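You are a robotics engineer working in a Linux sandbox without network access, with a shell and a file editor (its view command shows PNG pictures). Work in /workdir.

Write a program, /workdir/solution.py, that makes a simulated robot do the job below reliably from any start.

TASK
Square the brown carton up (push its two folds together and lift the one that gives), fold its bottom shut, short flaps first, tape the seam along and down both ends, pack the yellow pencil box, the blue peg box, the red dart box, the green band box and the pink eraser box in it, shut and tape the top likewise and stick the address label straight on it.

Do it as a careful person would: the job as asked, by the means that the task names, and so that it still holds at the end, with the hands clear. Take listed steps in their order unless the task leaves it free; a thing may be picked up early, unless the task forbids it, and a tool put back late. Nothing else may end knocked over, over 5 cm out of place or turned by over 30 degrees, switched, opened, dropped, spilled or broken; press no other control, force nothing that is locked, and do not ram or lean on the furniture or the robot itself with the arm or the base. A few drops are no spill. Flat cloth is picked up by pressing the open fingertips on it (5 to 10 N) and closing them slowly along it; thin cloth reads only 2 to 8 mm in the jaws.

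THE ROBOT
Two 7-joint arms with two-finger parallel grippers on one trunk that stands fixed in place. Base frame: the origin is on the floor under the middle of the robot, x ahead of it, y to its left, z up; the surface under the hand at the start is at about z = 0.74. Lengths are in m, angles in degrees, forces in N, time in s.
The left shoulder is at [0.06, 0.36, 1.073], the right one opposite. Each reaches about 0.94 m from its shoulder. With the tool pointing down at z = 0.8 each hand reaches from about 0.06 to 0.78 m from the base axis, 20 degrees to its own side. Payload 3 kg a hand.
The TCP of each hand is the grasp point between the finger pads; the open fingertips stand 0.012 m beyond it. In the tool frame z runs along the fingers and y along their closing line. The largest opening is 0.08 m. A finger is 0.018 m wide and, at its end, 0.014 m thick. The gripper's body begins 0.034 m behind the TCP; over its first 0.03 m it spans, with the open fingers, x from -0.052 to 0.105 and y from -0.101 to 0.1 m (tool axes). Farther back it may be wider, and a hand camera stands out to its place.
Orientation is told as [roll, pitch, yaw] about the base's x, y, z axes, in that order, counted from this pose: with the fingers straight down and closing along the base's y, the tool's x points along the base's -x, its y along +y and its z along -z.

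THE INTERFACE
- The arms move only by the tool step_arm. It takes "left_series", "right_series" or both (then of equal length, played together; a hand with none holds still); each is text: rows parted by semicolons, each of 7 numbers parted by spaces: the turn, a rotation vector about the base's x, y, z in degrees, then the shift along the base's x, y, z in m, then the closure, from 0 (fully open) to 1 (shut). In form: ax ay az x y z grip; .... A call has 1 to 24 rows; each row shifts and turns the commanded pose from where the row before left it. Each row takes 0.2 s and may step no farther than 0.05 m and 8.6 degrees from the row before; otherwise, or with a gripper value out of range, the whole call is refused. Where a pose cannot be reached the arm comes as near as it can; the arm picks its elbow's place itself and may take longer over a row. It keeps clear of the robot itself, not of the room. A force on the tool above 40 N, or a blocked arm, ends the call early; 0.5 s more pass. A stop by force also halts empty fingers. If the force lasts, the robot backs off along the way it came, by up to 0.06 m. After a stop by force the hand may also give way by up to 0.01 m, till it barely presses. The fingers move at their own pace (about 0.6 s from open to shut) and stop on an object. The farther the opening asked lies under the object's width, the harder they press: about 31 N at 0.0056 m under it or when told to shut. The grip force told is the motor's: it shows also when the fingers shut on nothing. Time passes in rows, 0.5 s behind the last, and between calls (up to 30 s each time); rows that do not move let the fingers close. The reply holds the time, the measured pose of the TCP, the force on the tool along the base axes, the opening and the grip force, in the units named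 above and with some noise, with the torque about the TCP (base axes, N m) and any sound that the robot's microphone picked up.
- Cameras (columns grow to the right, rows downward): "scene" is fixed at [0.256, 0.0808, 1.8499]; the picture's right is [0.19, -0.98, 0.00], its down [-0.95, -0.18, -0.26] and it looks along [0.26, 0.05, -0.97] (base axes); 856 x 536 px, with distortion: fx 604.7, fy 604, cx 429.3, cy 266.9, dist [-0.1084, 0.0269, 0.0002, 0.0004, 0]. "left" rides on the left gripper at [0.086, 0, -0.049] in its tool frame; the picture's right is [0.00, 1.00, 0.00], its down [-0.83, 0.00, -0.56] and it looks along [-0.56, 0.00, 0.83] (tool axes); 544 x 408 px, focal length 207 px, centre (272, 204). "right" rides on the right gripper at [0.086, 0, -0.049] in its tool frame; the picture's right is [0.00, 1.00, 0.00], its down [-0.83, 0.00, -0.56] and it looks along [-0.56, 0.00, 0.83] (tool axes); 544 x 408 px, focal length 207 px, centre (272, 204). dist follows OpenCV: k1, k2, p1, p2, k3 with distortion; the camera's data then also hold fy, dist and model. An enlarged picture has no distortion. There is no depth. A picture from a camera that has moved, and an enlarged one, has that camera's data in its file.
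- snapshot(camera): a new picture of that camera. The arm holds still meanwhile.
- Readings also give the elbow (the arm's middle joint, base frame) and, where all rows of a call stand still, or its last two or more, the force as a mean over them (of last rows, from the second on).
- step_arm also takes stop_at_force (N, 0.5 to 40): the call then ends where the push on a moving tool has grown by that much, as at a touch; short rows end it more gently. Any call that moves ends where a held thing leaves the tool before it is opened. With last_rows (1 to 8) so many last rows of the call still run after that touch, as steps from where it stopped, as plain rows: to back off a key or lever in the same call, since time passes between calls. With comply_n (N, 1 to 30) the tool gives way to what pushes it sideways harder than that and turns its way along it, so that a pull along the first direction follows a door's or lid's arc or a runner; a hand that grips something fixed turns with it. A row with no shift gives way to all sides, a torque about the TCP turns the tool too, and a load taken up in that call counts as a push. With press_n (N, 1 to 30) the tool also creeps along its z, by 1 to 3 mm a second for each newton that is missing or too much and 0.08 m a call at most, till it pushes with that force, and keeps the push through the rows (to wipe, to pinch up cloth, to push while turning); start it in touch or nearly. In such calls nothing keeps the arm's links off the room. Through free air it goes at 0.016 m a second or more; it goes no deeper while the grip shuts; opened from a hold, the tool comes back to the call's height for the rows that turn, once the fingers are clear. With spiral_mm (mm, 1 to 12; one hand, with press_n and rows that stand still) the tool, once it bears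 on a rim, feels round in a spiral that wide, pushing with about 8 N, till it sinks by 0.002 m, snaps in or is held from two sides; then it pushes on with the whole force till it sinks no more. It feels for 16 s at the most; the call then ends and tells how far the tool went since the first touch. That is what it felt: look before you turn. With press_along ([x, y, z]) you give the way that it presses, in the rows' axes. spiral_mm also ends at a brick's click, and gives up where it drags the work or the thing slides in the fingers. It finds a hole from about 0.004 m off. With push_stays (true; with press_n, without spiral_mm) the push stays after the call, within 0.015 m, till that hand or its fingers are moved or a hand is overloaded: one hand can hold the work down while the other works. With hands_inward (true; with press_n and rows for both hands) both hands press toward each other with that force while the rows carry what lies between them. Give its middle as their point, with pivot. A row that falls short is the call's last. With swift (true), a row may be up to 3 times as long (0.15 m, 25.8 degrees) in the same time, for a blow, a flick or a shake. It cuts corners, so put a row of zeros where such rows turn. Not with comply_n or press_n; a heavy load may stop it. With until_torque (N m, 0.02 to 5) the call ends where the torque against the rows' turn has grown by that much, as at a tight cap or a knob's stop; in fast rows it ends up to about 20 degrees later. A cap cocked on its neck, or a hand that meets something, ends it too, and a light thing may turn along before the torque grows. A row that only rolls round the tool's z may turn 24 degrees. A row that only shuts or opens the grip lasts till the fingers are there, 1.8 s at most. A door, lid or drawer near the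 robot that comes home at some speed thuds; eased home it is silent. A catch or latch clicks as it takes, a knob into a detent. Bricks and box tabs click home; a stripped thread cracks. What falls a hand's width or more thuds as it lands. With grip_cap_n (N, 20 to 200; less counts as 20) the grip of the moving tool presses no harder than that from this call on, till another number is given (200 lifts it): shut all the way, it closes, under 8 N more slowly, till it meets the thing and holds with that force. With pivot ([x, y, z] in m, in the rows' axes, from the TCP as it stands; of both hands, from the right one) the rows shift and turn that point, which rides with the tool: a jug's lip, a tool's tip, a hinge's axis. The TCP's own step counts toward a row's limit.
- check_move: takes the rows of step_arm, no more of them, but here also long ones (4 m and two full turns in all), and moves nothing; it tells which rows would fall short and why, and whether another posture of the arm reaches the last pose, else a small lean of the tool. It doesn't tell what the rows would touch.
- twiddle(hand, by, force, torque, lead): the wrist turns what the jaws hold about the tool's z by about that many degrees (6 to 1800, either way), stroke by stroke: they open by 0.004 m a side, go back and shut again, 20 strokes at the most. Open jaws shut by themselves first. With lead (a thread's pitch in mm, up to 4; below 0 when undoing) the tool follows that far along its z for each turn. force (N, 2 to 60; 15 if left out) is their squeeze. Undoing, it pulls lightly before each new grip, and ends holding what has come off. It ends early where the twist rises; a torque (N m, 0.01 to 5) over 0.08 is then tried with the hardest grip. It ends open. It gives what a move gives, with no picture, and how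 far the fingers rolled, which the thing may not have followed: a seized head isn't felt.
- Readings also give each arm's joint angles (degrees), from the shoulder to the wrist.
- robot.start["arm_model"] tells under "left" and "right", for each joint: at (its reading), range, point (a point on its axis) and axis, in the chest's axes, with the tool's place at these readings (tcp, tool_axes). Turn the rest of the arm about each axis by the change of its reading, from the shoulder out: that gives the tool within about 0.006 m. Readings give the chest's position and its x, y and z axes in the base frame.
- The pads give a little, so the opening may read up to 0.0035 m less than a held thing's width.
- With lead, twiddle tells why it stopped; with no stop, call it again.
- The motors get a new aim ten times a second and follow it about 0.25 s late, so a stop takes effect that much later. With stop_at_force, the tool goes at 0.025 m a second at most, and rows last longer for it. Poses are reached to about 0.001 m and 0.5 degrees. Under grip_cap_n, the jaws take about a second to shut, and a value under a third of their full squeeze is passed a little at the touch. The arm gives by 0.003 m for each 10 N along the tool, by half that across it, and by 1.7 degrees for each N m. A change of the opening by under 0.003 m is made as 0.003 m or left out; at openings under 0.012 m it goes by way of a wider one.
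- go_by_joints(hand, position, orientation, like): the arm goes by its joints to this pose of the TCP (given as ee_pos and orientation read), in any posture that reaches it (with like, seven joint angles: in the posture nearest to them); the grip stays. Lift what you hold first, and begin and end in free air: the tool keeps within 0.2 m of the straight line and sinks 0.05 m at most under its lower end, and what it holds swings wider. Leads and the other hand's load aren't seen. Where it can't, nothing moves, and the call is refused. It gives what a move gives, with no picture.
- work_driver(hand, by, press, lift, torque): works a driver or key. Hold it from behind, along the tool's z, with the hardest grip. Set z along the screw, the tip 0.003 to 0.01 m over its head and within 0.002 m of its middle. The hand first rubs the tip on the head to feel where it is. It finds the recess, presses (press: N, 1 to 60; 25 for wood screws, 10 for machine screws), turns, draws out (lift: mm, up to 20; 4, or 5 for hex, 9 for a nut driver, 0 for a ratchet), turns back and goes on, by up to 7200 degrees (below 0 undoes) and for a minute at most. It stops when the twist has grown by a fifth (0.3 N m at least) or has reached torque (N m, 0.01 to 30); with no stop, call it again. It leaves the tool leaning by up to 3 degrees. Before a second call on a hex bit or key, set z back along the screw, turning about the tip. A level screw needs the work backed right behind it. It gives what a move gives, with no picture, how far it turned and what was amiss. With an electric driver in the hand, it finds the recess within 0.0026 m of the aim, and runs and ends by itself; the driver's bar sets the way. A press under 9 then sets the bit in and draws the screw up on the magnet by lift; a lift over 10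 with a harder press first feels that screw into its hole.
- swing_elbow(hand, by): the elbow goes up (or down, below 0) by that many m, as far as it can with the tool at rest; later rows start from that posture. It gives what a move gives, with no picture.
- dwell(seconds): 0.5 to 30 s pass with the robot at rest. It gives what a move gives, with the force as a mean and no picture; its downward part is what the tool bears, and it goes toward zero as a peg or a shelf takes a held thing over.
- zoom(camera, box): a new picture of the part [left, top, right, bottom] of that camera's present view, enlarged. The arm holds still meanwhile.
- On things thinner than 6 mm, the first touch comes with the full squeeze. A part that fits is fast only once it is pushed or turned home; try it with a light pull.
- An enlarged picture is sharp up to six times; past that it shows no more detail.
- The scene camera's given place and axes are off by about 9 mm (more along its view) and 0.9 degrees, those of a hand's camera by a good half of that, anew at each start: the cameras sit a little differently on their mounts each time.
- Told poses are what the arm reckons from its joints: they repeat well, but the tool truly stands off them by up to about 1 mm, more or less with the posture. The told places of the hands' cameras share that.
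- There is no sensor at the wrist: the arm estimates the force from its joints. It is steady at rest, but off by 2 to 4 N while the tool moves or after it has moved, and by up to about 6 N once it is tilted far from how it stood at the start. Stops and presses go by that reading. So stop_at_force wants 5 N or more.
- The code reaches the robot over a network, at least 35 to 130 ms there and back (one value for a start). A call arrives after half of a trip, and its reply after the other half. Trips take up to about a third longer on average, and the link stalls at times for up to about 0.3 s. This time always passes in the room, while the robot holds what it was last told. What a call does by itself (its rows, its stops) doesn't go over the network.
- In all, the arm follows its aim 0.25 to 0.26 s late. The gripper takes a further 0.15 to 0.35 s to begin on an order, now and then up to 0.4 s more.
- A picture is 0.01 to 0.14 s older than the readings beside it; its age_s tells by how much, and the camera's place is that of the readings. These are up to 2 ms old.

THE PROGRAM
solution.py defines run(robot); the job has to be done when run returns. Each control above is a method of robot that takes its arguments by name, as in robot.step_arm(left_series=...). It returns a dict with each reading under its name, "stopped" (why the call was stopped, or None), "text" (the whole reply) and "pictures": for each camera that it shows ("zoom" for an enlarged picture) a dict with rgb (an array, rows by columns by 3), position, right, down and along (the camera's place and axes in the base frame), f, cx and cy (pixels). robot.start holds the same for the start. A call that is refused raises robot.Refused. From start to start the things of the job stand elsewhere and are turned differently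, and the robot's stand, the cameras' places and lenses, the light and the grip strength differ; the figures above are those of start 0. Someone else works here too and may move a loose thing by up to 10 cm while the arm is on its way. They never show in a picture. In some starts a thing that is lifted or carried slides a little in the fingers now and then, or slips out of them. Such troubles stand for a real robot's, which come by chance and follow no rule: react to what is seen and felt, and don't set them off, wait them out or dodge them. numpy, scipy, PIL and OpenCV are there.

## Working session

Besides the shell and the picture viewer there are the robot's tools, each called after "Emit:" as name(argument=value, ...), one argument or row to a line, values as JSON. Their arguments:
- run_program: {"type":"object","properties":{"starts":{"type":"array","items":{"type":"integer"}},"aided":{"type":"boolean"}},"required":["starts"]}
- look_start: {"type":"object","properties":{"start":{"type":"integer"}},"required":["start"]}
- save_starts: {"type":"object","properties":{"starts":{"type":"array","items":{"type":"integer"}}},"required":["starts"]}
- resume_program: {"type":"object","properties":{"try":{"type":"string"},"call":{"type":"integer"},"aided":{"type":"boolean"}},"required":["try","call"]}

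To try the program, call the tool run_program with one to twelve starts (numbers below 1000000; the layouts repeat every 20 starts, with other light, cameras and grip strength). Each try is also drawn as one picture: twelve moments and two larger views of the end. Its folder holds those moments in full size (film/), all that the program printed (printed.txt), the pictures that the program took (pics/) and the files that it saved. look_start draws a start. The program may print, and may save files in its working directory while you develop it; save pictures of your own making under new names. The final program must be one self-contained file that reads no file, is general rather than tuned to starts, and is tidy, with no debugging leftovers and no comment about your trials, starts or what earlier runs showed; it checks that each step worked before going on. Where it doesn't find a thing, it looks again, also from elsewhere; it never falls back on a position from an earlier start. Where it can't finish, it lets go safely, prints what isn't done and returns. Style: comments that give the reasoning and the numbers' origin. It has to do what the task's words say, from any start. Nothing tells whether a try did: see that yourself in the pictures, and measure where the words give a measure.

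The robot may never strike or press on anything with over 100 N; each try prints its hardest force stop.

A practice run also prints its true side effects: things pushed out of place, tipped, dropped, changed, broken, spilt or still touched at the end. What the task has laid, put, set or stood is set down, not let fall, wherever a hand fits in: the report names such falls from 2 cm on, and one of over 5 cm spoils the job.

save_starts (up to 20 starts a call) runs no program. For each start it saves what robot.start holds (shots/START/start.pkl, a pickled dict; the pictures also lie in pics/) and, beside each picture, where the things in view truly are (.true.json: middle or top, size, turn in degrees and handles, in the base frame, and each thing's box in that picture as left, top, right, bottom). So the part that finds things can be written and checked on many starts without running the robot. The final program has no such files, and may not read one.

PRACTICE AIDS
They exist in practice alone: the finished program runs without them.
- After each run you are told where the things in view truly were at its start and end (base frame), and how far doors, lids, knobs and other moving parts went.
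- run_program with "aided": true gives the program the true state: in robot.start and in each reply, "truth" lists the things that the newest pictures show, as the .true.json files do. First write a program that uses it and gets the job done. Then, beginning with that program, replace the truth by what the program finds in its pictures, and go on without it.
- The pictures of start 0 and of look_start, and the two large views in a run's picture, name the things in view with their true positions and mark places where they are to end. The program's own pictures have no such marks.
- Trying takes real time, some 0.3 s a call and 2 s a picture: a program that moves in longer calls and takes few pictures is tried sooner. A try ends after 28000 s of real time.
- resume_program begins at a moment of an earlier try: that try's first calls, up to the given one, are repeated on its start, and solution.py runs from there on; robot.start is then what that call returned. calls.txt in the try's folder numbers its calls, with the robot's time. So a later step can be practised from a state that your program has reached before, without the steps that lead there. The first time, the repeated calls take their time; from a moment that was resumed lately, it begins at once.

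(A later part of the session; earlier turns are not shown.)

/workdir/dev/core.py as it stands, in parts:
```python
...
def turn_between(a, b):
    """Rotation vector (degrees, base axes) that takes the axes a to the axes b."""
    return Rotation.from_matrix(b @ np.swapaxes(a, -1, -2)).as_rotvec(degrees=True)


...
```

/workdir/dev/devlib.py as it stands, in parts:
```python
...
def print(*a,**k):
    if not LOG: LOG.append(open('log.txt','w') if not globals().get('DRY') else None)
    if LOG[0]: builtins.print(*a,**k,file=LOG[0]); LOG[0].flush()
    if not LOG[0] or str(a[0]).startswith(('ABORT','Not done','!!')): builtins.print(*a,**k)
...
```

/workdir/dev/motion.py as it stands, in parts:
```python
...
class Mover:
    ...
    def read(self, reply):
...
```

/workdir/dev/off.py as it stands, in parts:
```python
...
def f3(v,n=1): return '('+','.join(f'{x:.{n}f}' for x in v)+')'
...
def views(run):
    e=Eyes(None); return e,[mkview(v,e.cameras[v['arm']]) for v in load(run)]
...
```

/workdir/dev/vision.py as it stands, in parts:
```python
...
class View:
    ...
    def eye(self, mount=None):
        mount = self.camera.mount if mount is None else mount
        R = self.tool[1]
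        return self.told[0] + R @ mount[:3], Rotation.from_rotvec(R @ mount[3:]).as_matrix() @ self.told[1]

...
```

Emit:
run_program(
  starts=[18,13,0,11,4,7],
  aided=true,
)

```text
start 18: the program ran to its end; ended at 152 s after 65 calls; force stops 0; side effects: none; picture: runs/081_start18/film.png
truly, at the start (base frame, m): brown carton middle [0.463, -0.007, 0.742], turned -121.0 degrees; yellow pencil box middle [0.343, 0.403, 0.754], turned 8.0 degrees; brown carton inside top [0.429, 0.014, 0.813], turned -121.0 degrees; blue peg box middle [0.351, 0.319, 0.76], turned 8.0 degrees; red dart box middle [0.365, 0.235, 0.755], turned 8.0 degrees; green band box middle [0.456, 0.383, 0.761], turned 8.0 degrees; pink eraser box middle [0.469, 0.284, 0.757], turned 8.0 degrees; address label middle [0.469, -0.471, 0.815], turned -83.0 degrees; grey stock tray middle [0.401, 0.325, 0.746], turned 8.0 degrees; carton leaflet middle [0.79, 0.03, 0.873], turned -89.0 degrees; brown carton left top flap middle [0.545, -0.02, 0.748], turned to 0.0 degrees (shut 90.0, open 0.0); brown carton front top flap middle [0.533, -0.048, 0.742], turned to 0.0 degrees (shut 90.0, open 0.0); brown carton back top flap middle [0.462, -0.168, 0.751], turned to 0.0 degrees (shut 90.0, open 0.0); brown carton left wall middle [0.479, 0.019, 0.748], turned to 2.0 degrees (shut 90.0, open 0.0); red tape gun middle [0.469, -0.3, 0.769], turned -1.0 degrees; brown carton right top flap middle [0.443, -0.192, 0.744], turned to -0.0 degrees (shut 90.0, open 0.0)
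truly, at the end (base frame, m): brown carton middle [0.481, 0.013, 0.742], turned -83.0 degrees; yellow pencil box middle [0.343, 0.403, 0.754], turned 8.0 degrees; blue peg box middle [0.351, 0.319, 0.76], turned 8.0 degrees; red dart box middle [0.365, 0.235, 0.755], turned 8.0 degrees; green band box middle [0.456, 0.383, 0.761], turned 8.0 degrees; pink eraser box middle [0.469, 0.284, 0.757], turned 8.0 degrees; address label middle [0.469, -0.471, 0.815], turned -83.0 degrees; brown carton right bottom flap middle [0.418, -0.112, 0.812], turned to -0.0 degrees (shut 90.0, open 0.0); brown carton right wall middle [0.495, -0.103, 0.812], turned to 78.0 degrees (shut 90.0, open 0.0); brown carton back bottom flap middle [0.404, -0.026, 0.882], turned to 0.1 degrees (shut 90.0, open 0.0); red tape gun middle [0.476, -0.302, 0.769], turned -4.0 degrees; brown carton back wall middle [0.484, -0.016, 0.882], turned to 102.0 degrees (shut 90.0, open 0.0); brown carton front bottom flap middle [0.4, 0.003, 0.742], turned to 0.1 degrees (shut 90.0, open 0.0); brown carton right top flap middle [0.572, -0.093, 0.812], turned to 0.0 degrees (shut 90.0, open 0.0); brown carton back top flap middle [0.565, -0.006, 0.882], turned to 0.1 degrees (shut 90.0, open 0.0); brown carton left bottom flap middle [0.393, 0.09, 0.813], turned to 0.0 degrees (shut 90.0, open 0.0)
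truly, parts that move: brown carton left top flap turns from 90 (shut) to 0 (open) degrees: 0 at the start, 0 to 0 on the way, 0 at the end; brown carton front top flap turns from 90 (shut) to 0 (open) degrees: 0 at the start, 0 to 0.1 on the way, 0 at the end; brown carton back top flap turns from 90 (shut) to 0 (open) degrees: 0 at the start, 0 to 0.1 on the way, 0.1 at the end; brown carton left wall turns from 90 (shut) to 0 (open) degrees: 2 at the start, 2 to 135 on the way, 81.1 at the end; brown carton right top flap turns from 90 (shut) to 0 (open) degrees: -0 at the start, -0 to -0 on the way, 0 at the end; brown carton back wall turns from 90 (shut) to 0 (open) degrees: 178 at the start, 45 to 178 on the way, 102 at the end; brown carton right wall turns from 90 (shut) to 0 (open) degrees: 2 at the start, 2 to 135 on the way, 78 at the end; brown carton back bottom flap turns from 90 (shut) to 0 (open) degrees: 0 at the start, 0 to 0.1 on the way, 0.1 at the end
ABORT the fingers missed the flap

start 13: the program ran to its end; ended at 726 s after 431 calls; force stops 0; side effects: kit carton back top is still touched; kit carton front top is still touched; kit gun is still touched; picture: runs/081_start13/film.png
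truly, at the start (base frame, m): brown carton middle [0.528, 0.043, 0.742], turned -107.0 degrees; yellow pencil box middle [0.638, 0.315, 0.754], turned -155.0 degrees; brown carton inside top [0.49, 0.054, 0.813], turned -107.0 degrees; blue peg box middle [0.605, 0.394, 0.76], turned -155.0 degrees; red dart box middle [0.566, 0.469, 0.755], turned -155.0 degrees; green band box middle [0.525, 0.3, 0.761], turned -155.0 degrees; pink eraser box middle [0.482, 0.391, 0.757], turned -155.0 degrees; address label middle [0.537, -0.5, 0.815], turned -92.0 degrees; grey stock tray middle [0.56, 0.372, 0.746], turned -155.0 degrees; brown carton back top flap middle [0.566, -0.114, 0.751], turned to 0.0 degrees (shut 90.0, open 0.0); brown carton back wall middle [0.488, -0.091, 0.751], turned to 178.0 degrees (shut 90.0, open 0.0); brown carton left bottom flap middle [0.463, 0.094, 0.748], turned to 0.0 degrees (shut 90.0, open 0.0); brown carton back bottom flap middle [0.41, -0.068, 0.751], turned to 0.0 degrees (shut 90.0, open 0.0); red tape gun middle [0.564, -0.296, 0.769], turned -8.0 degrees; brown carton front bottom flap middle [0.45, 0.066, 0.742], turned to 0.0 degrees (shut 90.0, open 0.0); brown carton front top flap middle [0.606, 0.02, 0.742], turned to 0.0 degrees (shut 90.0, open 0.0)
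truly, at the end (base frame, m): brown carton middle [0.518, 0.12, 0.787], turned -5.0 degrees; yellow pencil box middle [0.557, 0.044, 0.757], turned 85.0 degrees; brown carton inside top [0.511, 0.048, 0.748], turned -5.0 degrees; blue peg box middle [0.509, 0.049, 0.759], turned 85.0 degrees; red dart box middle [0.465, 0.055, 0.758], turned 84.0 degrees; green band box middle [0.556, 0.043, 0.784], turned 85.0 degrees; pink eraser box middle [0.467, 0.054, 0.782], turned 85.0 degrees; address label middle [0.537, -0.5, 0.815], turned -92.0 degrees; brown carton left top flap middle [0.446, 0.054, 0.829], turned to 89.7 degrees (shut 90.0, open 0.0); brown carton left wall middle [0.41, 0.057, 0.787], turned to 89.7 degrees (shut 90.0, open 0.0); red tape gun middle [0.703, 0.017, 0.968], turned -168.0 degrees; brown carton back top flap middle [0.509, 0.012, 0.833], turned to 90.0 degrees (shut 90.0, open 0.0); brown carton front top flap middle [0.515, 0.084, 0.833], turned to 89.8 degrees (shut 90.0, open 0.0); brown carton left bottom flap middle [0.446, 0.054, 0.745], turned to 89.7 degrees (shut 90.0, open 0.0); brown carton back wall middle [0.505, -0.023, 0.787], turned to 90.3 degrees (shut 90.0, open 0.0); brown carton back bottom flap middle [0.509, 0.012, 0.742], turned to 90.0 degrees (shut 90.0, open 0.0)
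truly, parts that move: brown carton back top flap turns from 90 (shut) to 0 (open) degrees: 0 at the start, -0.2 to 90 on the way, 90 at the end; brown carton back wall turns from 90 (shut) to 0 (open) degrees: 178 at the start, 45 to 178 on the way, 90.3 at the end; brown carton left bottom flap turns from 90 (shut) to 0 (open) degrees: 0 at the start, 0 to 108.9 on the way, 89.7 at the end; brown carton back bottom flap turns from 90 (shut) to 0 (open) degrees: 0 at the start, -1.5 to 90.3 on the way, 90 at the end; brown carton front bottom flap turns from 90 (shut) to 0 (open) degrees: 0 at the start, -1.3 to 90.3 on the way, 90 at the end; brown carton front top flap turns from 90 (shut) to 0 (open) degrees: 0 at the start, 0 to 89.8 on the way, 89.8 at the end; brown carton left wall turns from 90 (shut) to 0 (open) degrees: 2 at the start, 2 to 135 on the way, 89.7 at the end; brown carton left top flap turns from 90 (shut) to 0 (open) degrees: 0 at the start, 0 to 108.5 on the way, 89.7 at the end
ABORT the tape does not take hold on the far end

start 0: the program ran to its end; ended at 279 s after 151 calls; force stops 0; side effects: kit carton back bottom is still touched; kit carton front bottom is still touched; kit gun is still touched; picture: runs/081_start0/film.png
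truly, at the start (base frame, m): brown carton middle [0.496, 0.184, 0.742], turned -113.0 degrees; yellow pencil box middle [0.42, 0.548, 0.754], turned 28.0 degrees; brown carton inside top [0.459, 0.199, 0.813], turned -113.0 degrees; blue peg box middle [0.457, 0.472, 0.76], turned 28.0 degrees; red dart box middle [0.5, 0.398, 0.755], turned 28.0 degrees; green band box middle [0.532, 0.569, 0.761], turned 28.0 degrees; pink eraser box middle [0.58, 0.481, 0.757], turned 28.0 degrees; address label middle [0.494, -0.353, 0.815], turned -66.0 degrees; brown carton front top flap middle [0.571, 0.152, 0.742], turned to 0.0 degrees (shut 90.0, open 0.0); brown carton left top flap middle [0.579, 0.182, 0.748], turned to 0.0 degrees (shut 90.0, open 0.0); brown carton back top flap middle [0.517, 0.023, 0.751], turned to 0.0 degrees (shut 90.0, open 0.0); brown carton left wall middle [0.507, 0.212, 0.748], turned to 2.0 degrees (shut 90.0, open 0.0); brown carton back wall middle [0.442, 0.055, 0.751], turned to 178.0 degrees (shut 90.0, open 0.0); grey stock tray middle [0.501, 0.495, 0.746], turned 28.0 degrees; brown carton left bottom flap middle [0.436, 0.242, 0.748], turned to 0.0 degrees (shut 90.0, open 0.0); brown carton front bottom flap middle [0.421, 0.215, 0.742], turned to 0.0 degrees (shut 90.0, open 0.0)
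truly, at the end (base frame, m): brown carton middle [0.482, 0.131, 0.856], turned 177.0 degrees; yellow pencil box middle [0.42, 0.548, 0.754], turned 28.0 degrees; brown carton inside top [0.478, 0.06, 0.896], turned 177.0 degrees; blue peg box middle [0.457, 0.472, 0.76], turned 28.0 degrees; red dart box middle [0.5, 0.398, 0.755], turned 28.0 degrees; green band box middle [0.532, 0.569, 0.761], turned 28.0 degrees; pink eraser box middle [0.58, 0.481, 0.757], turned 28.0 degrees; address label middle [0.494, -0.353, 0.815], turned -66.0 degrees; brown carton right bottom flap middle [0.411, 0.063, 0.898], turned to 90.0 degrees (shut 90.0, open 0.0); red tape gun middle [0.671, 0.036, 1.042], turned -151.0 degrees; brown carton right wall middle [0.376, 0.065, 0.856], turned to 89.8 degrees (shut 90.0, open 0.0); brown carton back bottom flap middle [0.475, 0.023, 0.902], turned to 90.3 degrees (shut 90.0, open 0.0); brown carton front bottom flap middle [0.48, 0.096, 0.902], turned to 90.3 degrees (shut 90.0, open 0.0); brown carton back wall middle [0.473, -0.012, 0.856], turned to 90.2 degrees (shut 90.0, open 0.0); brown carton right top flap middle [0.376, 0.066, 0.779], turned to 0.6 degrees (shut 90.0, open 0.0); brown carton left bottom flap middle [0.543, 0.056, 0.898], turned to 90.0 degrees (shut 90.0, open 0.0)
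truly, parts that move: brown carton front top flap turns from 90 (shut) to 0 (open) degrees: 0 at the start, -1 to 2.7 on the way, -0.9 at the end; brown carton left top flap turns from 90 (shut) to 0 (open) degrees: 0 at the start, 0 to 0 on the way, 0 at the end; brown carton back top flap turns from 90 (shut) to 0 (open) degrees: 0 at the start, -0.1 to 2.9 on the way, 2.5 at the end; brown carton left wall turns from 90 (shut) to 0 (open) degrees: 2 at the start, 2 to 135 on the way, 89.8 at the end; brown carton back wall turns from 90 (shut) to 0 (open) degrees: 178 at the start, 45 to 178 on the way, 90.2 at the end; brown carton left bottom flap turns from 90 (shut) to 0 (open) degrees: 0 at the start, 0 to 108.6 on the way, 90 at the end; brown carton front bottom flap turns from 90 (shut) to 0 (open) degrees: 0 at the start, -1.2 to 90.3 on the way, 90.3 at the end; brown carton back bottom flap turns from 90 (shut) to 0 (open) degrees: 0 at the start, -1.4 to 90.3 on the way, 90.3 at the end
ABORT the tape does not take hold on the far end

start 11: the program ran to its end; ended at 289 s after 160 calls; force stops 0; side effects: kit carton back bottom is still touched; kit carton front bottom is still touched; kit gun is still touched; picture: runs/081_start11/film.png
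truly, at the start (base frame, m): brown carton middle [0.445, 0.065, 0.742], turned -50.0 degrees; yellow pencil box middle [0.645, 0.355, 0.754], turned -102.0 degrees; brown carton inside top [0.415, 0.039, 0.813], turned -50.0 degrees; blue peg box middle [0.562, 0.376, 0.76], turned -102.0 degrees; red dart box middle [0.479, 0.391, 0.755], turned -102.0 degrees; green band box middle [0.588, 0.256, 0.761], turned -102.0 degrees; pink eraser box middle [0.49, 0.277, 0.757], turned -102.0 degrees; address label middle [0.484, -0.485, 0.815], turned -77.0 degrees; brown carton back wall middle [0.536, -0.042, 0.751], turned to 178.0 degrees (shut 90.0, open 0.0); brown carton back bottom flap middle [0.474, -0.094, 0.751], turned to 0.0 degrees (shut 90.0, open 0.0); brown carton back top flap middle [0.598, 0.011, 0.751], turned to 0.0 degrees (shut 90.0, open 0.0); red tape gun middle [0.493, -0.31, 0.769], turned -1.0 degrees; brown carton front bottom flap middle [0.384, 0.012, 0.742], turned to 0.0 degrees (shut 90.0, open 0.0); carton leaflet middle [0.831, 0.004, 0.873], turned -90.0 degrees; brown carton left wall middle [0.426, 0.088, 0.748], turned to 2.0 degrees (shut 90.0, open 0.0); grey stock tray middle [0.552, 0.327, 0.746], turned -102.0 degrees
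truly, at the end (base frame, m): brown carton middle [0.494, 0.132, 0.856], turned -179.0 degrees; yellow pencil box middle [0.645, 0.355, 0.754], turned -102.0 degrees; brown carton inside top [0.496, 0.061, 0.896], turned -179.0 degrees; blue peg box middle [0.562, 0.376, 0.76], turned -102.0 degrees; red dart box middle [0.479, 0.391, 0.755], turned -102.0 degrees; green band box middle [0.588, 0.256, 0.761], turned -102.0 degrees; pink eraser box middle [0.49, 0.277, 0.757], turned -102.0 degrees; address label middle [0.484, -0.485, 0.815], turned -77.0 degrees; brown carton right bottom flap middle [0.429, 0.059, 0.898], turned to 90.0 degrees (shut 90.0, open 0.0); brown carton right wall middle [0.394, 0.058, 0.856], turned to 89.7 degrees (shut 90.0, open 0.0); red tape gun middle [0.687, 0.06, 1.038], turned -164.0 degrees; brown carton back bottom flap middle [0.496, 0.024, 0.902], turned to 90.3 degrees (shut 90.0, open 0.0); brown carton front bottom flap middle [0.495, 0.097, 0.902], turned to 90.3 degrees (shut 90.0, open 0.0); brown carton back wall middle [0.497, -0.011, 0.856], turned to 90.3 degrees (shut 90.0, open 0.0); brown carton left bottom flap middle [0.562, 0.062, 0.898], turned to 90.0 degrees (shut 90.0, open 0.0); brown carton right top flap middle [0.394, 0.059, 0.779], turned to 0.8 degrees (shut 90.0, open 0.0)
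truly, parts that move: brown carton back wall turns from 90 (shut) to 0 (open) degrees: 178 at the start, 45 to 178 on the way, 90.3 at the end; brown carton back bottom flap turns from 90 (shut) to 0 (open) degrees: 0 at the start, -0.7 to 90.3 on the way, 90.3 at the end; brown carton back top flap turns from 90 (shut) to 0 (open) degrees: 0 at the start, -0.2 to 2.7 on the way, 2.1 at the end; brown carton front bottom flap turns from 90 (shut) to 0 (open) degrees: 0 at the start, -1.2 to 90.3 on the way, 90.3 at the end; brown carton left wall turns from 90 (shut) to 0 (open) degrees: 2 at the start, 2 to 135 on the way, 89.7 at the end; brown carton left bottom flap turns from 90 (shut) to 0 (open) degrees: 0 at the start, 0 to 108.7 on the way, 90 at the end; brown carton left top flap turns from 90 (shut) to 0 (open) degrees: 0 at the start, 0 to 0 on the way, 0 at the end; brown carton front top flap turns from 90 (shut) to 0 (open) degrees: 0 at the start, -0.6 to 2.4 on the way, -0.2 at the end
ABORT the tape does not take hold on the far end

start 4: the program ran to its end; ended at 280 s after 149 calls; force stops 0; side effects: kit carton back bottom is still touched; kit carton front bottom is still touched; kit gun is still touched; picture: runs/081_start4/film.png
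truly, at the start (base frame, m): brown carton middle [0.434, 0.097, 0.742], turned -90.0 degrees; yellow pencil box middle [0.47, 0.457, 0.754], turned 65.0 degrees; brown carton inside top [0.394, 0.097, 0.813], turned -90.0 degrees; blue peg box middle [0.546, 0.418, 0.76], turned 65.0 degrees; red dart box middle [0.624, 0.385, 0.755], turned 65.0 degrees; green band box middle [0.548, 0.541, 0.761], turned 65.0 degrees; pink eraser box middle [0.638, 0.499, 0.757], turned 65.0 degrees; address label middle [0.487, -0.437, 0.815], turned -61.0 degrees; brown carton back top flap middle [0.515, -0.043, 0.751], turned to 0.0 degrees (shut 90.0, open 0.0); brown carton front top flap middle [0.515, 0.097, 0.742], turned to 0.0 degrees (shut 90.0, open 0.0); brown carton left top flap middle [0.511, 0.127, 0.748], turned to 0.0 degrees (shut 90.0, open 0.0); brown carton right top flap middle [0.511, -0.073, 0.744], turned to -0.0 degrees (shut 90.0, open 0.0); brown carton back wall middle [0.434, -0.043, 0.751], turned to 178.0 degrees (shut 90.0, open 0.0); brown carton left wall middle [0.434, 0.127, 0.748], turned to 2.0 degrees (shut 90.0, open 0.0); carton leaflet middle [0.81, 0.031, 0.873], turned -83.0 degrees; brown carton right wall middle [0.434, -0.073, 0.744], turned to 2.0 degrees (shut 90.0, open 0.0)
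truly, at the end (base frame, m): brown carton middle [0.476, 0.135, 0.856], turned -178.0 degrees; yellow pencil box middle [0.47, 0.457, 0.754], turned 65.0 degrees; brown carton inside top [0.478, 0.063, 0.896], turned -178.0 degrees; blue peg box middle [0.546, 0.418, 0.76], turned 65.0 degrees; red dart box middle [0.624, 0.385, 0.755], turned 65.0 degrees; green band box middle [0.548, 0.541, 0.761], turned 65.0 degrees; pink eraser box middle [0.638, 0.499, 0.757], turned 65.0 degrees; address label middle [0.487, -0.437, 0.815], turned -61.0 degrees; brown carton right bottom flap middle [0.412, 0.061, 0.898], turned to 90.0 degrees (shut 90.0, open 0.0); brown carton right wall middle [0.376, 0.06, 0.856], turned to 89.8 degrees (shut 90.0, open 0.0); red tape gun middle [0.672, 0.057, 1.037], turned -162.0 degrees; brown carton back bottom flap middle [0.479, 0.027, 0.902], turned to 90.3 degrees (shut 90.0, open 0.0); brown carton front bottom flap middle [0.477, 0.099, 0.902], turned to 90.3 degrees (shut 90.0, open 0.0); brown carton back wall middle [0.48, -0.009, 0.856], turned to 90.2 degrees (shut 90.0, open 0.0); brown carton left bottom flap middle [0.544, 0.065, 0.898], turned to 90.0 degrees (shut 90.0, open 0.0); brown carton right top flap middle [0.376, 0.06, 0.779], turned to 0.9 degrees (shut 90.0, open 0.0)
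truly, parts that move: brown carton back top flap turns from 90 (shut) to 0 (open) degrees: 0 at the start, 0 to 1.8 on the way, 1.6 at the end; brown carton front top flap turns from 90 (shut) to 0 (open) degrees: 0 at the start, 0 to 2.7 on the way, 0.1 at the end; brown carton left top flap turns from 90 (shut) to 0 (open) degrees: 0 at the start, 0 to 0 on the way, 0 at the end; brown carton right top flap turns from 90 (shut) to 0 (open) degrees: -0 at the start, -0 to 1 on the way, 0.9 at the end; brown carton back wall turns from 90 (shut) to 0 (open) degrees: 178 at the start, 45 to 178 on the way, 90.2 at the end; brown carton left wall turns from 90 (shut) to 0 (open) degrees: 2 at the start, 2 to 135 on the way, 89.7 at the end; brown carton right wall turns from 90 (shut) to 0 (open) degrees: 2 at the start, 2 to 135 on the way, 89.8 at the end; brown carton back bottom flap turns from 90 (shut) to 0 (open) degrees: 0 at the start, -0.7 to 90.3 on the way, 90.3 at the end
ABORT the tape does not take hold on the far end

start 7: the program ran to its end; ended at 98 s after 40 calls; force stops 1, the hardest at 40 N; side effects: kit carton is still touched; kit carton back is still touched; picture: runs/081_start7/film.png
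truly, at the start (base frame, m): brown carton middle [0.45, 0.091, 0.742], turned -80.0 degrees; yellow pencil box middle [0.485, 0.352, 0.754], turned 102.0 degrees; brown carton inside top [0.411, 0.084, 0.813], turned -80.0 degrees; blue peg box middle [0.569, 0.367, 0.76], turned 102.0 degrees; red dart box middle [0.652, 0.388, 0.755], turned 102.0 degrees; green band box middle [0.497, 0.466, 0.761], turned 102.0 degrees; pink eraser box middle [0.594, 0.487, 0.757], turned 102.0 degrees; address label middle [0.543, -0.426, 0.815], turned -89.0 degrees; carton leaflet middle [0.808, 0.023, 0.873], turned -90.0 degrees; brown carton back top flap middle [0.554, -0.034, 0.751], turned to 0.0 degrees (shut 90.0, open 0.0); grey stock tray middle [0.559, 0.416, 0.746], turned 102.0 degrees; brown carton front top flap middle [0.531, 0.104, 0.742], turned to 0.0 degrees (shut 90.0, open 0.0); brown carton left top flap middle [0.522, 0.133, 0.748], turned to 0.0 degrees (shut 90.0, open 0.0); brown carton back wall middle [0.474, -0.047, 0.751], turned to 178.0 degrees (shut 90.0, open 0.0); brown carton left wall middle [0.445, 0.121, 0.748], turned to 2.0 degrees (shut 90.0, open 0.0); brown carton back bottom flap middle [0.394, -0.061, 0.751], turned to 0.0 degrees (shut 90.0, open 0.0)
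truly, at the end (base frame, m): brown carton middle [0.469, 0.08, 0.83], turned -90.0 degrees; yellow pencil box middle [0.485, 0.352, 0.754], turned 102.0 degrees; blue peg box middle [0.569, 0.367, 0.76], turned 102.0 degrees; red dart box middle [0.652, 0.388, 0.755], turned 102.0 degrees; green band box middle [0.497, 0.466, 0.761], turned 102.0 degrees; pink eraser box middle [0.594, 0.487, 0.757], turned 102.0 degrees; address label middle [0.543, -0.426, 0.815], turned -89.0 degrees; brown carton left wall middle [0.469, 0.082, 0.978], turned to 116.9 degrees (shut 90.0, open 0.0); brown carton back wall middle [0.47, -0.007, 0.944], turned to 63.1 degrees (shut 90.0, open 0.0); brown carton left bottom flap middle [0.392, 0.082, 0.978], turned to 0.0 degrees (shut 90.0, open 0.0); brown carton left top flap middle [0.547, 0.083, 0.978], turned to 0.0 degrees (shut 90.0, open 0.0); brown carton right bottom flap middle [0.392, -0.009, 0.796], turned to 0.0 degrees (shut 90.0, open 0.0); brown carton back top flap middle [0.551, -0.006, 0.944], turned to 0.0 degrees (shut 90.0, open 0.0); brown carton back bottom flap middle [0.388, -0.007, 0.944], turned to 0.0 degrees (shut 90.0, open 0.0); brown carton front bottom flap middle [0.388, 0.08, 0.83], turned to 0.1 degrees (shut 90.0, open 0.0); brown carton front top flap middle [0.551, 0.08, 0.83], turned to 0.1 degrees (shut 90.0, open 0.0)
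truly, parts that move: brown carton back top flap turns from 90 (shut) to 0 (open) degrees: 0 at the start, 0 to 0 on the way, 0 at the end; brown carton front top flap turns from 90 (shut) to 0 (open) degrees: 0 at the start, 0 to 0.1 on the way, 0.1 at the end; brown carton left top flap turns from 90 (shut) to 0 (open) degrees: 0 at the start, 0 to 0 on the way, 0 at the end; brown carton back wall turns from 90 (shut) to 0 (open) degrees: 178 at the start, 63.1 to 178 on the way, 63.1 at the end; brown carton left wall turns from 90 (shut) to 0 (open) degrees: 2 at the start, 2 to 116.9 on the way, 116.9 at the end; brown carton back bottom flap turns from 90 (shut) to 0 (open) degrees: 0 at the start, 0 to 0 on the way, 0 at the end; brown carton front bottom flap turns from 90 (shut) to 0 (open) degrees: 0 at the start, 0 to 0.1 on the way, 0.1 at the end; brown carton left bottom flap turns from 90 (shut) to 0 (open) degrees: 0 at the start, 0 to 0 on the way, 0 at the end
ABORT the arm was stopped: stopped in row 22 (right hand): the force on the tool passed its limit at 40 N (the readings are from after the stop); the commanded pose is now the measured one
```

```bash
cd /workdir; for s in 18 7 0; do echo "=== $s"; grep -v '!way' runs/081_start$s/log.txt | cut -c1-170; done
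```

```text
=== 18
## 0 look round t=2
   carton (0.428,-0.067) d(0,0) yaw -30.8 skew 87.7 (-0,-0,-0,-0) q0.00 err (0.4,0.4) -0.1 -0.3 
   mounts (-1.5,-0.7,6.7,-9.5,-17.4,-4.2) (-4.3,-0.5,9.9,-11.1,0.6,3.0)
   wall 0.540 (0.520) leaflet 0.695 (0.692) tray 0.190 (0.176)
    yellow8 (0.346,0.404,0.754) -172 err (3.1,0.7,0.0) 0.3
    blue8 (0.354,0.319,0.760) 7 err (2.5,-0.1,0.0) -0.6
    red8 None true (0.365,0.235,0.755)
    red7 (0.368,0.230,0.761) 9 err (3.0,-4.9,6.0) 0.8
    green8 (0.458,0.384,0.761) 7 err (1.8,1.1,0.0) -0.6
    pink8 (0.470,0.284,0.757) 9 err (1.2,0.4,0.0) 1.2
    gun1 (0.433,-0.316,0.768) -1 
    label1 (0.470,-0.470,0.815) 6 err (0.8,0.6,0.0) -1.4
## 1 square the carton t=52
   carton (0.428,-0.066) d(-0,0) yaw -30.7 skew 88.1 (-0,-0,-0,0) q0.79 err (0.1,0.7) -0.0 0.1 
[drag] |L (428,-67,765) e(0.0,-0.8,5.0) F(-3.6,2.2,13.2) w79.6
[dragged] |L (470,-20,765) e(0.3,-1.9,4.8) F(-2.4,-2.8,11.5) w80.0
   carton (0.469,-0.022) d(-1,-5) yaw -6.1 skew 88.0 (0,0,0,0) q0.72 err (-0.6,0.2) 0.3 0.0 
[drag] |L (469,-22,765) e(0.5,-0.1,5.0) F(-3.4,1.9,14.8) w80.0
[dragged] |L (470,-19,765) e(0.4,-1.1,4.9) F(-3.1,-1.8,12.3) w80.0
   carton (0.471,-0.019) d(1,-1) yaw -0.4 skew 88.0 (0,0,0,0) q0.71 err (-0.3,0.3) 0.2 0.0 
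[push] |L (473,161,755) e(0.8,8.8,0.4) F(0.5,23.4,1.3) w55.9 |R (470,-197,754) e(0.4,-8.9,-0.1) F(-1.9,-24.1,2.0) w56.1
[32] |L (472,157,818) e(-0.0,3.8,-0.6) F(-0.3,10.7,0.5) w55.9 |R (469,-199,783) e(-0.3,-4.2,-1.5) F(-0.3,-11.6,-3.6) w56.1
[143] |L (473,38,938) e(2.4,5.7,2.6) F(-0.1,13.0,4.6) w55.9 |R (469,-117,868) e(-0.9,-5.4,-2.6) F(-2.0,-13.3,-7.0) w55.9
   carton does not fit 0.07908355485137243 {'brown carton': ([0.469, 0.016, 0.742], None), 'back wall': ([0.469, -0.005, 0.884], 98.9), 'right wall': ([0.468, -0.096, 0.8
   carton None lying 
   carton does not fit 0.08167613098036193 {'brown carton': ([0.469, 0.016, 0.742], None), 'back wall': ([0.469, -0.005, 0.884], 98.9), 'left wall': ([0.469, 0.107, 0.813
   carton (0.471,-0.222) d(1,-149) yaw -33.8 skew 32.9 (-2,2,0,-1) q0.47 
## 2 stand it bottom up t=140
  !plan left stand_up (0.30,1.10,0.60,4.81,2.84) (0.1,0.8,0.2,0.0,0.0) (-12,46,75,137,-150,46,-23) -> (-5,53,66,133,-158,48,-21)
[pinch] |L (356,-201,866) e(0.5,0.1,-0.2) F(-1.5,0.2,0.9) w0.0 thud
ABORT the fingers missed the flap
[] |L (356,-201,866) e(0.5,0.1,-0.2) F(-1.5,0.2,0.9) w0.0 |R (450,-420,1080) e(-0.3,0.0,-0.1) F(0.5,-1.1,-0.9) w55.9
   q (-3,55,63,125,-158,44,-24) (-6,-28,-3,145,-2,62,19)
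    {'right wall': 78.0, 'back wall': 102.0} [[0.481, 0.013, 0.742], -83.0, 0]
=== 7
## 0 look round t=2
   carton (0.462,0.022) d(0,0) yaw 9.6 skew 87.5 (0,0,0,0) q0.00 err (0.0,-0.6) -0.1 -0.5 
   mounts (5.4,2.0,-9.5,17.1,3.6,3.3) (-4.0,0.3,3.0,-1.0,15.4,-2.8)
   wall 0.590 (0.605) leaflet 0.715 (0.712) tray 0.290 (0.278)
    yellow8 (0.479,0.349,0.767) 105 err (-6.0,-2.5,13.0) 3.1
    blue8 (0.567,0.367,0.766) -78 err (-2.4,-0.3,6.0) -0.0
    red8 None true (0.652,0.388,0.755)
    red7 None true (0.652,0.388,0.755)
    green8 (0.498,0.467,0.761) 101 err (1.2,1.1,0.0) -0.9
    pink8 (0.596,0.488,0.757) 94 err (2.5,1.1,0.0) -7.8
    gun1 (0.439,-0.270,0.768) 1 err (1.2,1.0,0.0) 0.4
    label1 (0.545,-0.425,0.815) 1 err (1.7,0.6,0.0) -0.5
## 1 square the carton t=56
   carton (0.461,0.022) d(-1,0) yaw 9.5 skew 87.5 (0,0,0,0) q0.71 err (-1.0,-0.3) -0.2 -0.5 
[drag] |L (461,22,764) e(0.1,0.2,4.4) F(-1.5,6.4,11.8) w80.0
[dragged] |L (470,52,765) e(-0.5,-3.0,4.6) F(-0.9,-1.6,12.9) w80.0
   carton (0.469,0.052) d(-1,-3) yaw 0.3 skew 88.0 (0,0,0,0) q0.73 err (-1.1,0.3) -0.3 -0.0 
[push] |L (469,232,755) e(0.7,8.5,0.5) F(-0.7,26.4,1.2) w56.0 |R (471,-126,754) e(0.7,-9.4,0.0) F(0.0,-23.5,4.1) w56.0
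[32] |L (469,228,818) e(0.3,3.6,0.1) F(2.1,13.4,0.6) w56.0 |R (471,-128,784) e(0.5,-4.3,-1.1) F(-0.5,-11.0,-0.5) w56.0
ABORT the arm was stopped: stopped in row 22 (right hand): the force on the tool passed its limit at 40 N (the readings are from after the stop); the commanded pose is no
[] |L (468,139,924) e(0.0,0.0,0.0) F(1.7,2.4,4.4) w56.0 |R (471,-64,864) e(0.0,0.0,0.0) F(-1.4,-2.3,3.1) w56.0
   q (15,0,4,147,75,44,47) (54,15,-25,139,91,44,40)
    {'left wall': 116.9, 'right wall': 116.9, 'back wall': 63.1} [[0.469, 0.08, 0.83], -90.0, 64]
=== 0
## 0 look round t=2
   carton (0.467,0.119) d(0,0) yaw -22.8 skew 87.6 (-0,0,-0,0) q0.00 err (-1.6,-0.6) 0.2 -0.4 
   mounts (-2.8,-1.4,-0.7,-7.1,-1.1,11.3) (1.3,-5.0,-10.9,-10.9,5.2,-2.3)
   wall 0.690 (0.690) leaflet 0.805 (0.653) tray 0.340 (0.323)
    yellow8 None true (0.420,0.548,0.754)
    yellow7 None true (0.420,0.548,0.754)
    blue8 (0.457,0.472,0.760) 30 err (0.2,0.4,0.0) 1.8
    red8 (0.500,0.399,0.755) 29 err (0.5,0.6,0.0) 0.6
    green8 (0.530,0.568,0.761) 29 err (-1.7,-1.0,0.0) 1.0
    pink8 (0.580,0.481,0.757) 27 err (0.1,0.4,0.0) -1.4
    gun1 (0.455,-0.170,0.768) -6 err (0.7,1.3,0.0) -0.3
    label1 (0.494,-0.352,0.815) 24 err (-0.3,0.6,0.0) -0.2
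## 1 square the carton t=48
   carton (0.467,0.120) d(-1,1) yaw -22.8 skew 87.6 (-0,0,-0,0) q0.78 err (-2.1,-0.2) 0.2 -0.4 
[drag] |L (467,120,764) e(0.5,0.2,4.2) F(0.0,1.0,12.8) w79.9
[dragged] |L (470,129,764) e(0.5,-0.7,4.2) F(-2.2,-1.9,11.3) w79.9
   carton (0.472,0.121) d(2,-9) yaw -10.0 skew 88.0 (-0,0,0,0) q0.51 err (1.4,-3.6) 2.1 0.0 
[drag] |L (472,120,764) e(0.0,-0.4,4.1) F(-3.9,1.2,13.0) w79.9
[dragged] |L (471,128,764) e(0.8,-2.0,4.0) F(-1.4,-4.5,11.1) w79.9
   carton (0.466,0.132) d(-4,2) yaw -2.3 skew 88.0 (-0,0,0,0) q0.75 err (-2.5,-0.2) -0.0 -0.0 
[push] |L (475,312,755) e(1.4,8.9,0.5) F(-0.2,21.4,2.1) w56.1 |R (461,-47,754) e(1.1,-9.5,0.0) F(-0.9,-22.6,2.0) w56.1
[32] |L (474,308,818) e(0.8,4.1,-0.1) F(0.6,9.1,1.4) w56.1 |R (460,-49,784) e(0.6,-4.4,-1.2) F(-1.0,-9.4,-3.3) w56.1
[143] |L (470,186,937) e(1.6,2.4,2.4) F(-0.2,3.9,5.2) w56.1 |R (463,36,871) e(0.6,-3.0,0.1) F(-1.2,-9.3,-2.8) w56.1
   carton (0.465,0.081) d(1,3) yaw -2.7 skew 13.8 (0,1,0,0) q0.73 err (-1.9,0.8) 0.1 0.0 
## 2 stand it bottom up t=111
[pinch] |L (355,25,885) e(0.1,0.4,-0.1) F(-0.3,0.4,0.3) w3.1
[stood] |L (503,-17,965) e(0.4,0.2,1.5) F(1.3,-0.9,4.3) w3.1
   carton (0.470,0.049) d(-0,-1) yaw 3.7 skew 13.6 (-0,0,0,-0) q0.77 err (-1.7,-1.7) -0.0 -0.0 
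## 3 fold the bottom shut t=132
[short] |L (510,80,894) e(-0.4,-0.7,3.3) F(-2.9,-1.3,9.2) w0.0
   carton (0.471,0.062) d(2,13) yaw -0.3 skew 2.9 (-0,55,-0,-1) q0.82 err (-2.6,-1.0) 0.0 -0.2 
[short] |L (437,74,896) e(1.8,-0.7,5.1) F(1.8,-1.0,11.8) w0.0
   carton (0.472,0.062) d(1,-1) yaw -1.0 skew 3.1 (55,55,-1,-1) q0.79 err (-1.8,-1.5) 0.1 0.2 
[held] |L (473,94,913) e(0.3,-0.5,1.7) F(-1.8,-0.2,6.3) w70.0
[36] |L (473,95,912) e(0.4,0.2,1.1) F(0.4,-0.5,3.7) w70.0 |R (538,20,972) e(0.4,-0.4,3.9) F(-1.8,-1.6,6.5) w0.0
[90] |R (539,51,922) e(0.9,-0.8,2.1) F(-0.1,-4.0,2.6) w0.0
   carton (0.475,0.062) d(3,0) yaw -1.3 skew 2.7 (85,85,46,-2) q0.78 err (-1.6,-1.5) -0.1 -0.2 
[90] |L (406,67,921) e(0.4,-0.8,3.0) F(-1.5,1.5,8.3) w0.0
   carton (0.476,0.061) d(1,-1) yaw -3.1 skew 0.7 (85,85,47,44) q0.77 err (-2.1,-1.5) -0.1 0.2 
[shut] |L (403,64,917) e(0.2,-1.1,3.6) F(0.2,0.1,9.7) w0.0
## 4 tape the bottom t=215
   carton (0.480,0.059) d(3,-2) yaw -3.9 skew 0.0 (90,90,90,90) q0.58 err (1.7,-1.4) -0.5 0.2 
    gun19 (0.454,-0.170,0.768) -6 err (-0.2,1.0,0.0) -0.2
[gun 31.7] |R (454,-170,768) e(-0.1,-0.4,0.0) F(0.5,0.1,-1.6) w21.8
  !plan right tape (1.80,23.10,3.03,7.40,0.27) (0.4,1.0,0.0,1.0,1.0) (-37,51,80,103,76,36,55) -> (-45,58,86,124,92,30,32)
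   in hand (-10.0,-0.0,5.3) (0.0,3.8,0.0)
[(96.0,-126.0,-39.0) M 0.33] |R (658,42,1044) e(0.3,0.0,-0.4) F(-2.0,-3.2,-9.5) w21.8
[(96.0,-109.0,-39.0) M 0.54] |R (642,42,1045) e(0.6,-0.2,0.2) F(-1.3,-3.8,-9.1) w21.8
[(96.0,-106.0,-39.0) M 0.52] |R (638,43,1044) e(0.4,-0.2,-0.1) F(-0.7,-3.8,-9.5) w21.8
[(96.0,-103.0,-39.0) M 0.61] |R (635,43,1044) e(0.2,-0.5,-0.3) F(-0.3,-3.5,-9.5) w21.8
[(96.0,-100.0,-39.0) M 0.78] |R (633,43,1045) e(0.8,-0.6,0.5) F(0.6,-4.2,-9.0) w21.8
[(96.0,-97.0,-39.0) M 0.96] |R (630,43,1045) e(1.4,-0.8,0.4) F(2.0,-3.5,-8.3) w21.8
[(96.0,-95.0,-4.0) M 0.64] |R (628,43,1080) e(0.9,-0.5,-0.1) F(1.5,-3.7,-11.1) w21.8
[(96.0,-126.0,-4.0) M 0.23] |R (658,42,1079) e(-0.3,0.2,-0.3) F(-2.7,-2.9,-10.7) w21.8
[(96.0,-126.0,-39.0) M 0.10] |R (658,42,1044) e(-0.5,0.3,-0.3) F(-2.8,-4.0,-10.8) w21.8
[(96.0,-109.0,-39.0) M 0.45] |R (641,43,1044) e(0.3,0.1,-0.1) F(-0.1,-3.1,-9.4) w21.8
[(96.0,-106.0,-39.0) M 0.57] |R (638,42,1044) e(0.2,-0.6,-0.2) F(0.6,-3.2,-9.3) w21.8
[(96.0,-103.0,-39.0) M 0.73] |R (636,43,1045) e(0.9,-0.5,0.3) F(1.3,-3.4,-9.6) w21.8
[(96.0,-100.0,-39.0) M 0.69] |R (633,43,1045) e(1.1,-0.6,0.6) F(1.5,-3.6,-10.2) w21.8
[(96.0,-97.0,-39.0) M 0.81] |R (630,42,1046) e(0.9,-1.5,1.1) F(3.2,-3.2,-9.2) w21.8
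[(96.0,-95.0,-4.0) M 0.65] |R (627,43,1080) e(0.1,-0.7,0.4) F(-0.1,-4.0,-10.9) w21.8
[(96.0,-126.0,-4.0) M 0.01] |R (657,41,1080) e(-0.7,-0.4,-0.1) F(-3.6,-3.7,-10.7) w21.8
ABORT the tape does not take hold on the far end
[] |L (404,64,917) e(0.6,-1.0,3.6) F(0.7,0.8,10.6) w0.0 |R (657,41,1080) e(-0.7,-0.4,-0.1) F(-3.6,-3.7,-10.7) w21.8
   q (44,-3,-3,152,-20,23,55) (14,26,8,105,108,72,50)
    {} [[0.482, 0.131, 0.856], 177.0, 90]
```

```bash
cd /workdir; grep -h 'in hand\|^\[gun' runs/081_start{0,4,11,13}/log.txt | cut -c1-100; cat dev/vis.py; cat > /tmp/h.py <<'E'
exec(open('/workdir/dev/off.py').read())
ims=[]
for run in ('081_start0','081_start4','081_start11'):
    e,V=views(run)
    for v in V:
        if v.rec.get('kind')=='handle':
            for k,c in v.rec['cams'].items(): vars(e.cameras[k]).update(c)
            warm,yellow=v.hues
            im=np.clip(v.rgb*1.3,0,255).astype(np.uint8).copy()
            m=(warm-.8*np.abs(yellow)>.12)
            ims+=[im,np.dstack([m*255]*3).astype(np.uint8)]
            print(run,v.rec['answer'] and (f3(v.rec['answer'][0]*1e3),f3(turn_between(np.eye(3),v.rec['answer'][1]))),e.cameras['right'].wood)
ims=[cv2.resize(i[:,136:408],None,fx=.8,fy=.8,interpolation=cv2.INTER_AREA) for i in ims]
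W=np.vstack([np.hstack(ims[:6]),np.hstack(ims[6:12])]); cv2.imwrite('/workdir/pics/m.png',W[...,::-1])
E
python3 /tmp/h.py
```

```text
[gun 31.7] |R (454,-170,768) e(-0.1,-0.4,0.0) F(0.5,0.1,-1.6) w21.8
   in hand (-10.0,-0.0,5.3) (0.0,3.8,0.0)
[gun 36.9] |R (463,-232,768) e(-0.2,-0.5,0.1) F(0.3,-0.1,1.3) w21.9
   in hand (-9.7,-0.0,2.0) (0.0,1.9,0.0)
[gun 19.7] |R (457,-315,768) e(-0.4,-0.2,0.0) F(-0.4,0.1,0.5) w22.0
   in hand (-10.1,-0.0,2.9) (0.0,1.9,0.0)
[gun 23.3] |R (526,-308,768) e(-0.4,-0.2,-0.2) F(0.9,0.3,-0.7) w21.9
   in hand (-7.8,0.0,4.0) (0.0,1.8,0.0)
   in hand (-10.6,0.0,3.4) (0.0,2.4,0.0)
[gun 22.8] |R (520,-308,768) e(-0.6,-0.3,0.4) F(0.2,-0.2,2.5) w21.9
   in hand (-9.0,0.0,3.9) (0.0,2.2,0.0)
# offline helpers for the vision work
import sys,glob,pickle,cv2,numpy as np
sys.path.insert(0,'/workdir/dev')
from pv import *
def proj(pic,P):
    d=np.asarray(P)-pic['position']; z=d@pic['along']; return np.stack([pic['cx']+pic['f']*(d@pic['right'])/z,pic['cy']+pic['f']*(d@pic['down'])/z],-1)
def top(pic,x,y,z,r,res=.0005):
    n=int(2*r/res); a=(np.arange(n)-n/2)*res; P=np.stack(np.broadcast_arrays(x-a[:,None],y-a[None,:],z),-1); uv=proj(pic,P).astype(np.float32)
    return cv2.remap(pic['rgb'],uv[...,0],uv[...,1],cv2.INTER_LINEAR)
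081_start0 ('(7.0,-0.0,-25.0)', '(0.0,-11.4,0.0)') [-0.0292  0.2482]
081_start0 ('(-4.7,-0.0,-20.1)', '(0.0,-7.6,0.0)') [-0.0292  0.2482]
081_start4 ('(11.1,-0.0,-22.8)', '(0.0,-10.0,0.0)') [0.0077 0.2205]
081_start4 ('(0.6,-0.0,-21.2)', '(0.0,-8.0,0.0)') [0.0077 0.2205]
081_start11 ('(7.5,-0.0,-24.3)', '(0.0,-9.9,0.0)') [-0.0055  0.2599]
081_start11 ('(-3.4,-0.0,-21.5)', '(0.0,-8.0,0.0)') [-0.0055  0.2599]
```

View /workdir/pics/m.png

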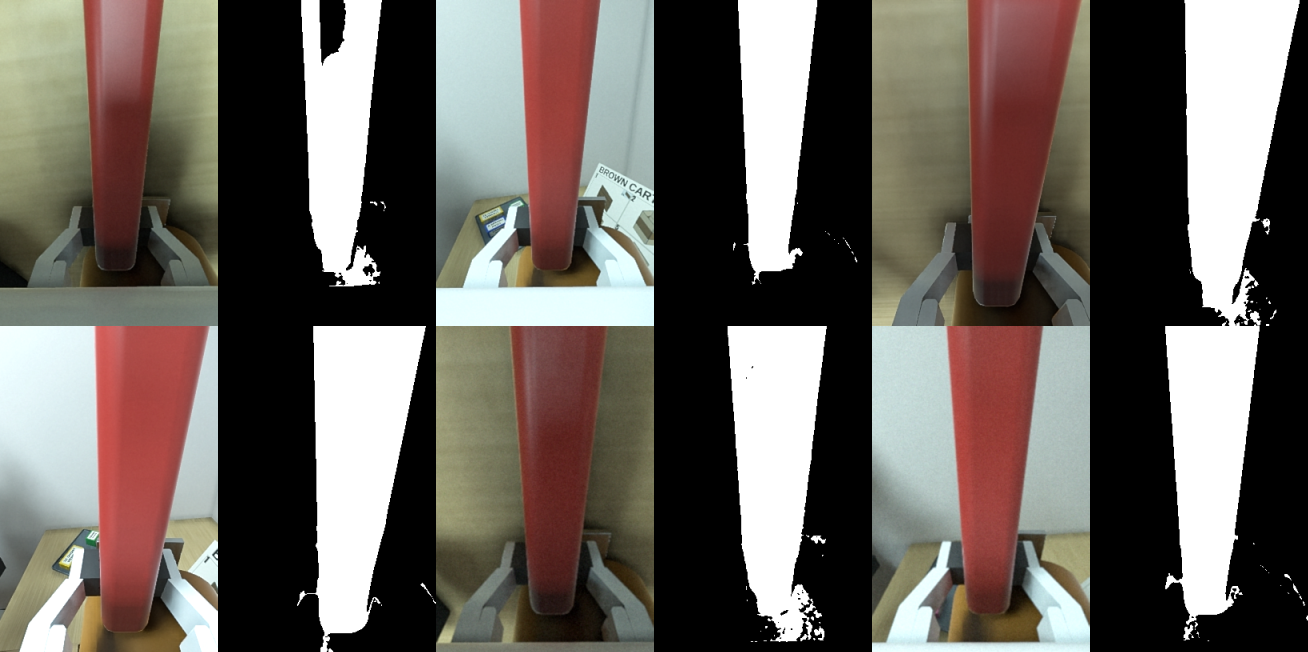

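```bash
cd /workdir; cat > /tmp/h2.py <<'E'
exec(open('/workdir/dev/off.py').read())
ims=[]
for run in ('081_start0','081_start4','081_start11','080_start18'):
    e,V=views(run)
    H=[v for v in V if v.rec.get('kind')=='handle'][:2]
    for v in H:
        g=200/np.percentile(v.rgb[250:380,200:350],90)
        ims.append(cv2.resize(np.clip(v.rgb[250:400,190:350]*g,0,255).astype(np.uint8),None,fx=2.1,fy=2.1,interpolation=cv2.INTER_CUBIC))
W=np.vstack([np.hstack(ims[0::2]),np.hstack(ims[1::2])]); cv2.imwrite('/workdir/pics/m.png',W[...,::-1])
E
python3 /tmp/h2.py; grep -l handle -r runs/0{77,78,79,80,81}*/view*.pkl | cut -d/ -f2 | uniq -c | tr '\n' ' '
```

```text
     20 077_start0      41 077_start10      20 077_start11      18 077_start13      49 077_start17      18 077_start2      52 080_start0      26 080_start11      55 080_start13      31 080_start18      57 080_start5      21 081_start0      22 081_start11      57 081_start13      13 081_start18      20 081_start4      10 081_start7 grep: runs/078*/view*.pkl: No such file or directory
grep: runs/079*/view*.pkl: No such file or directory
```

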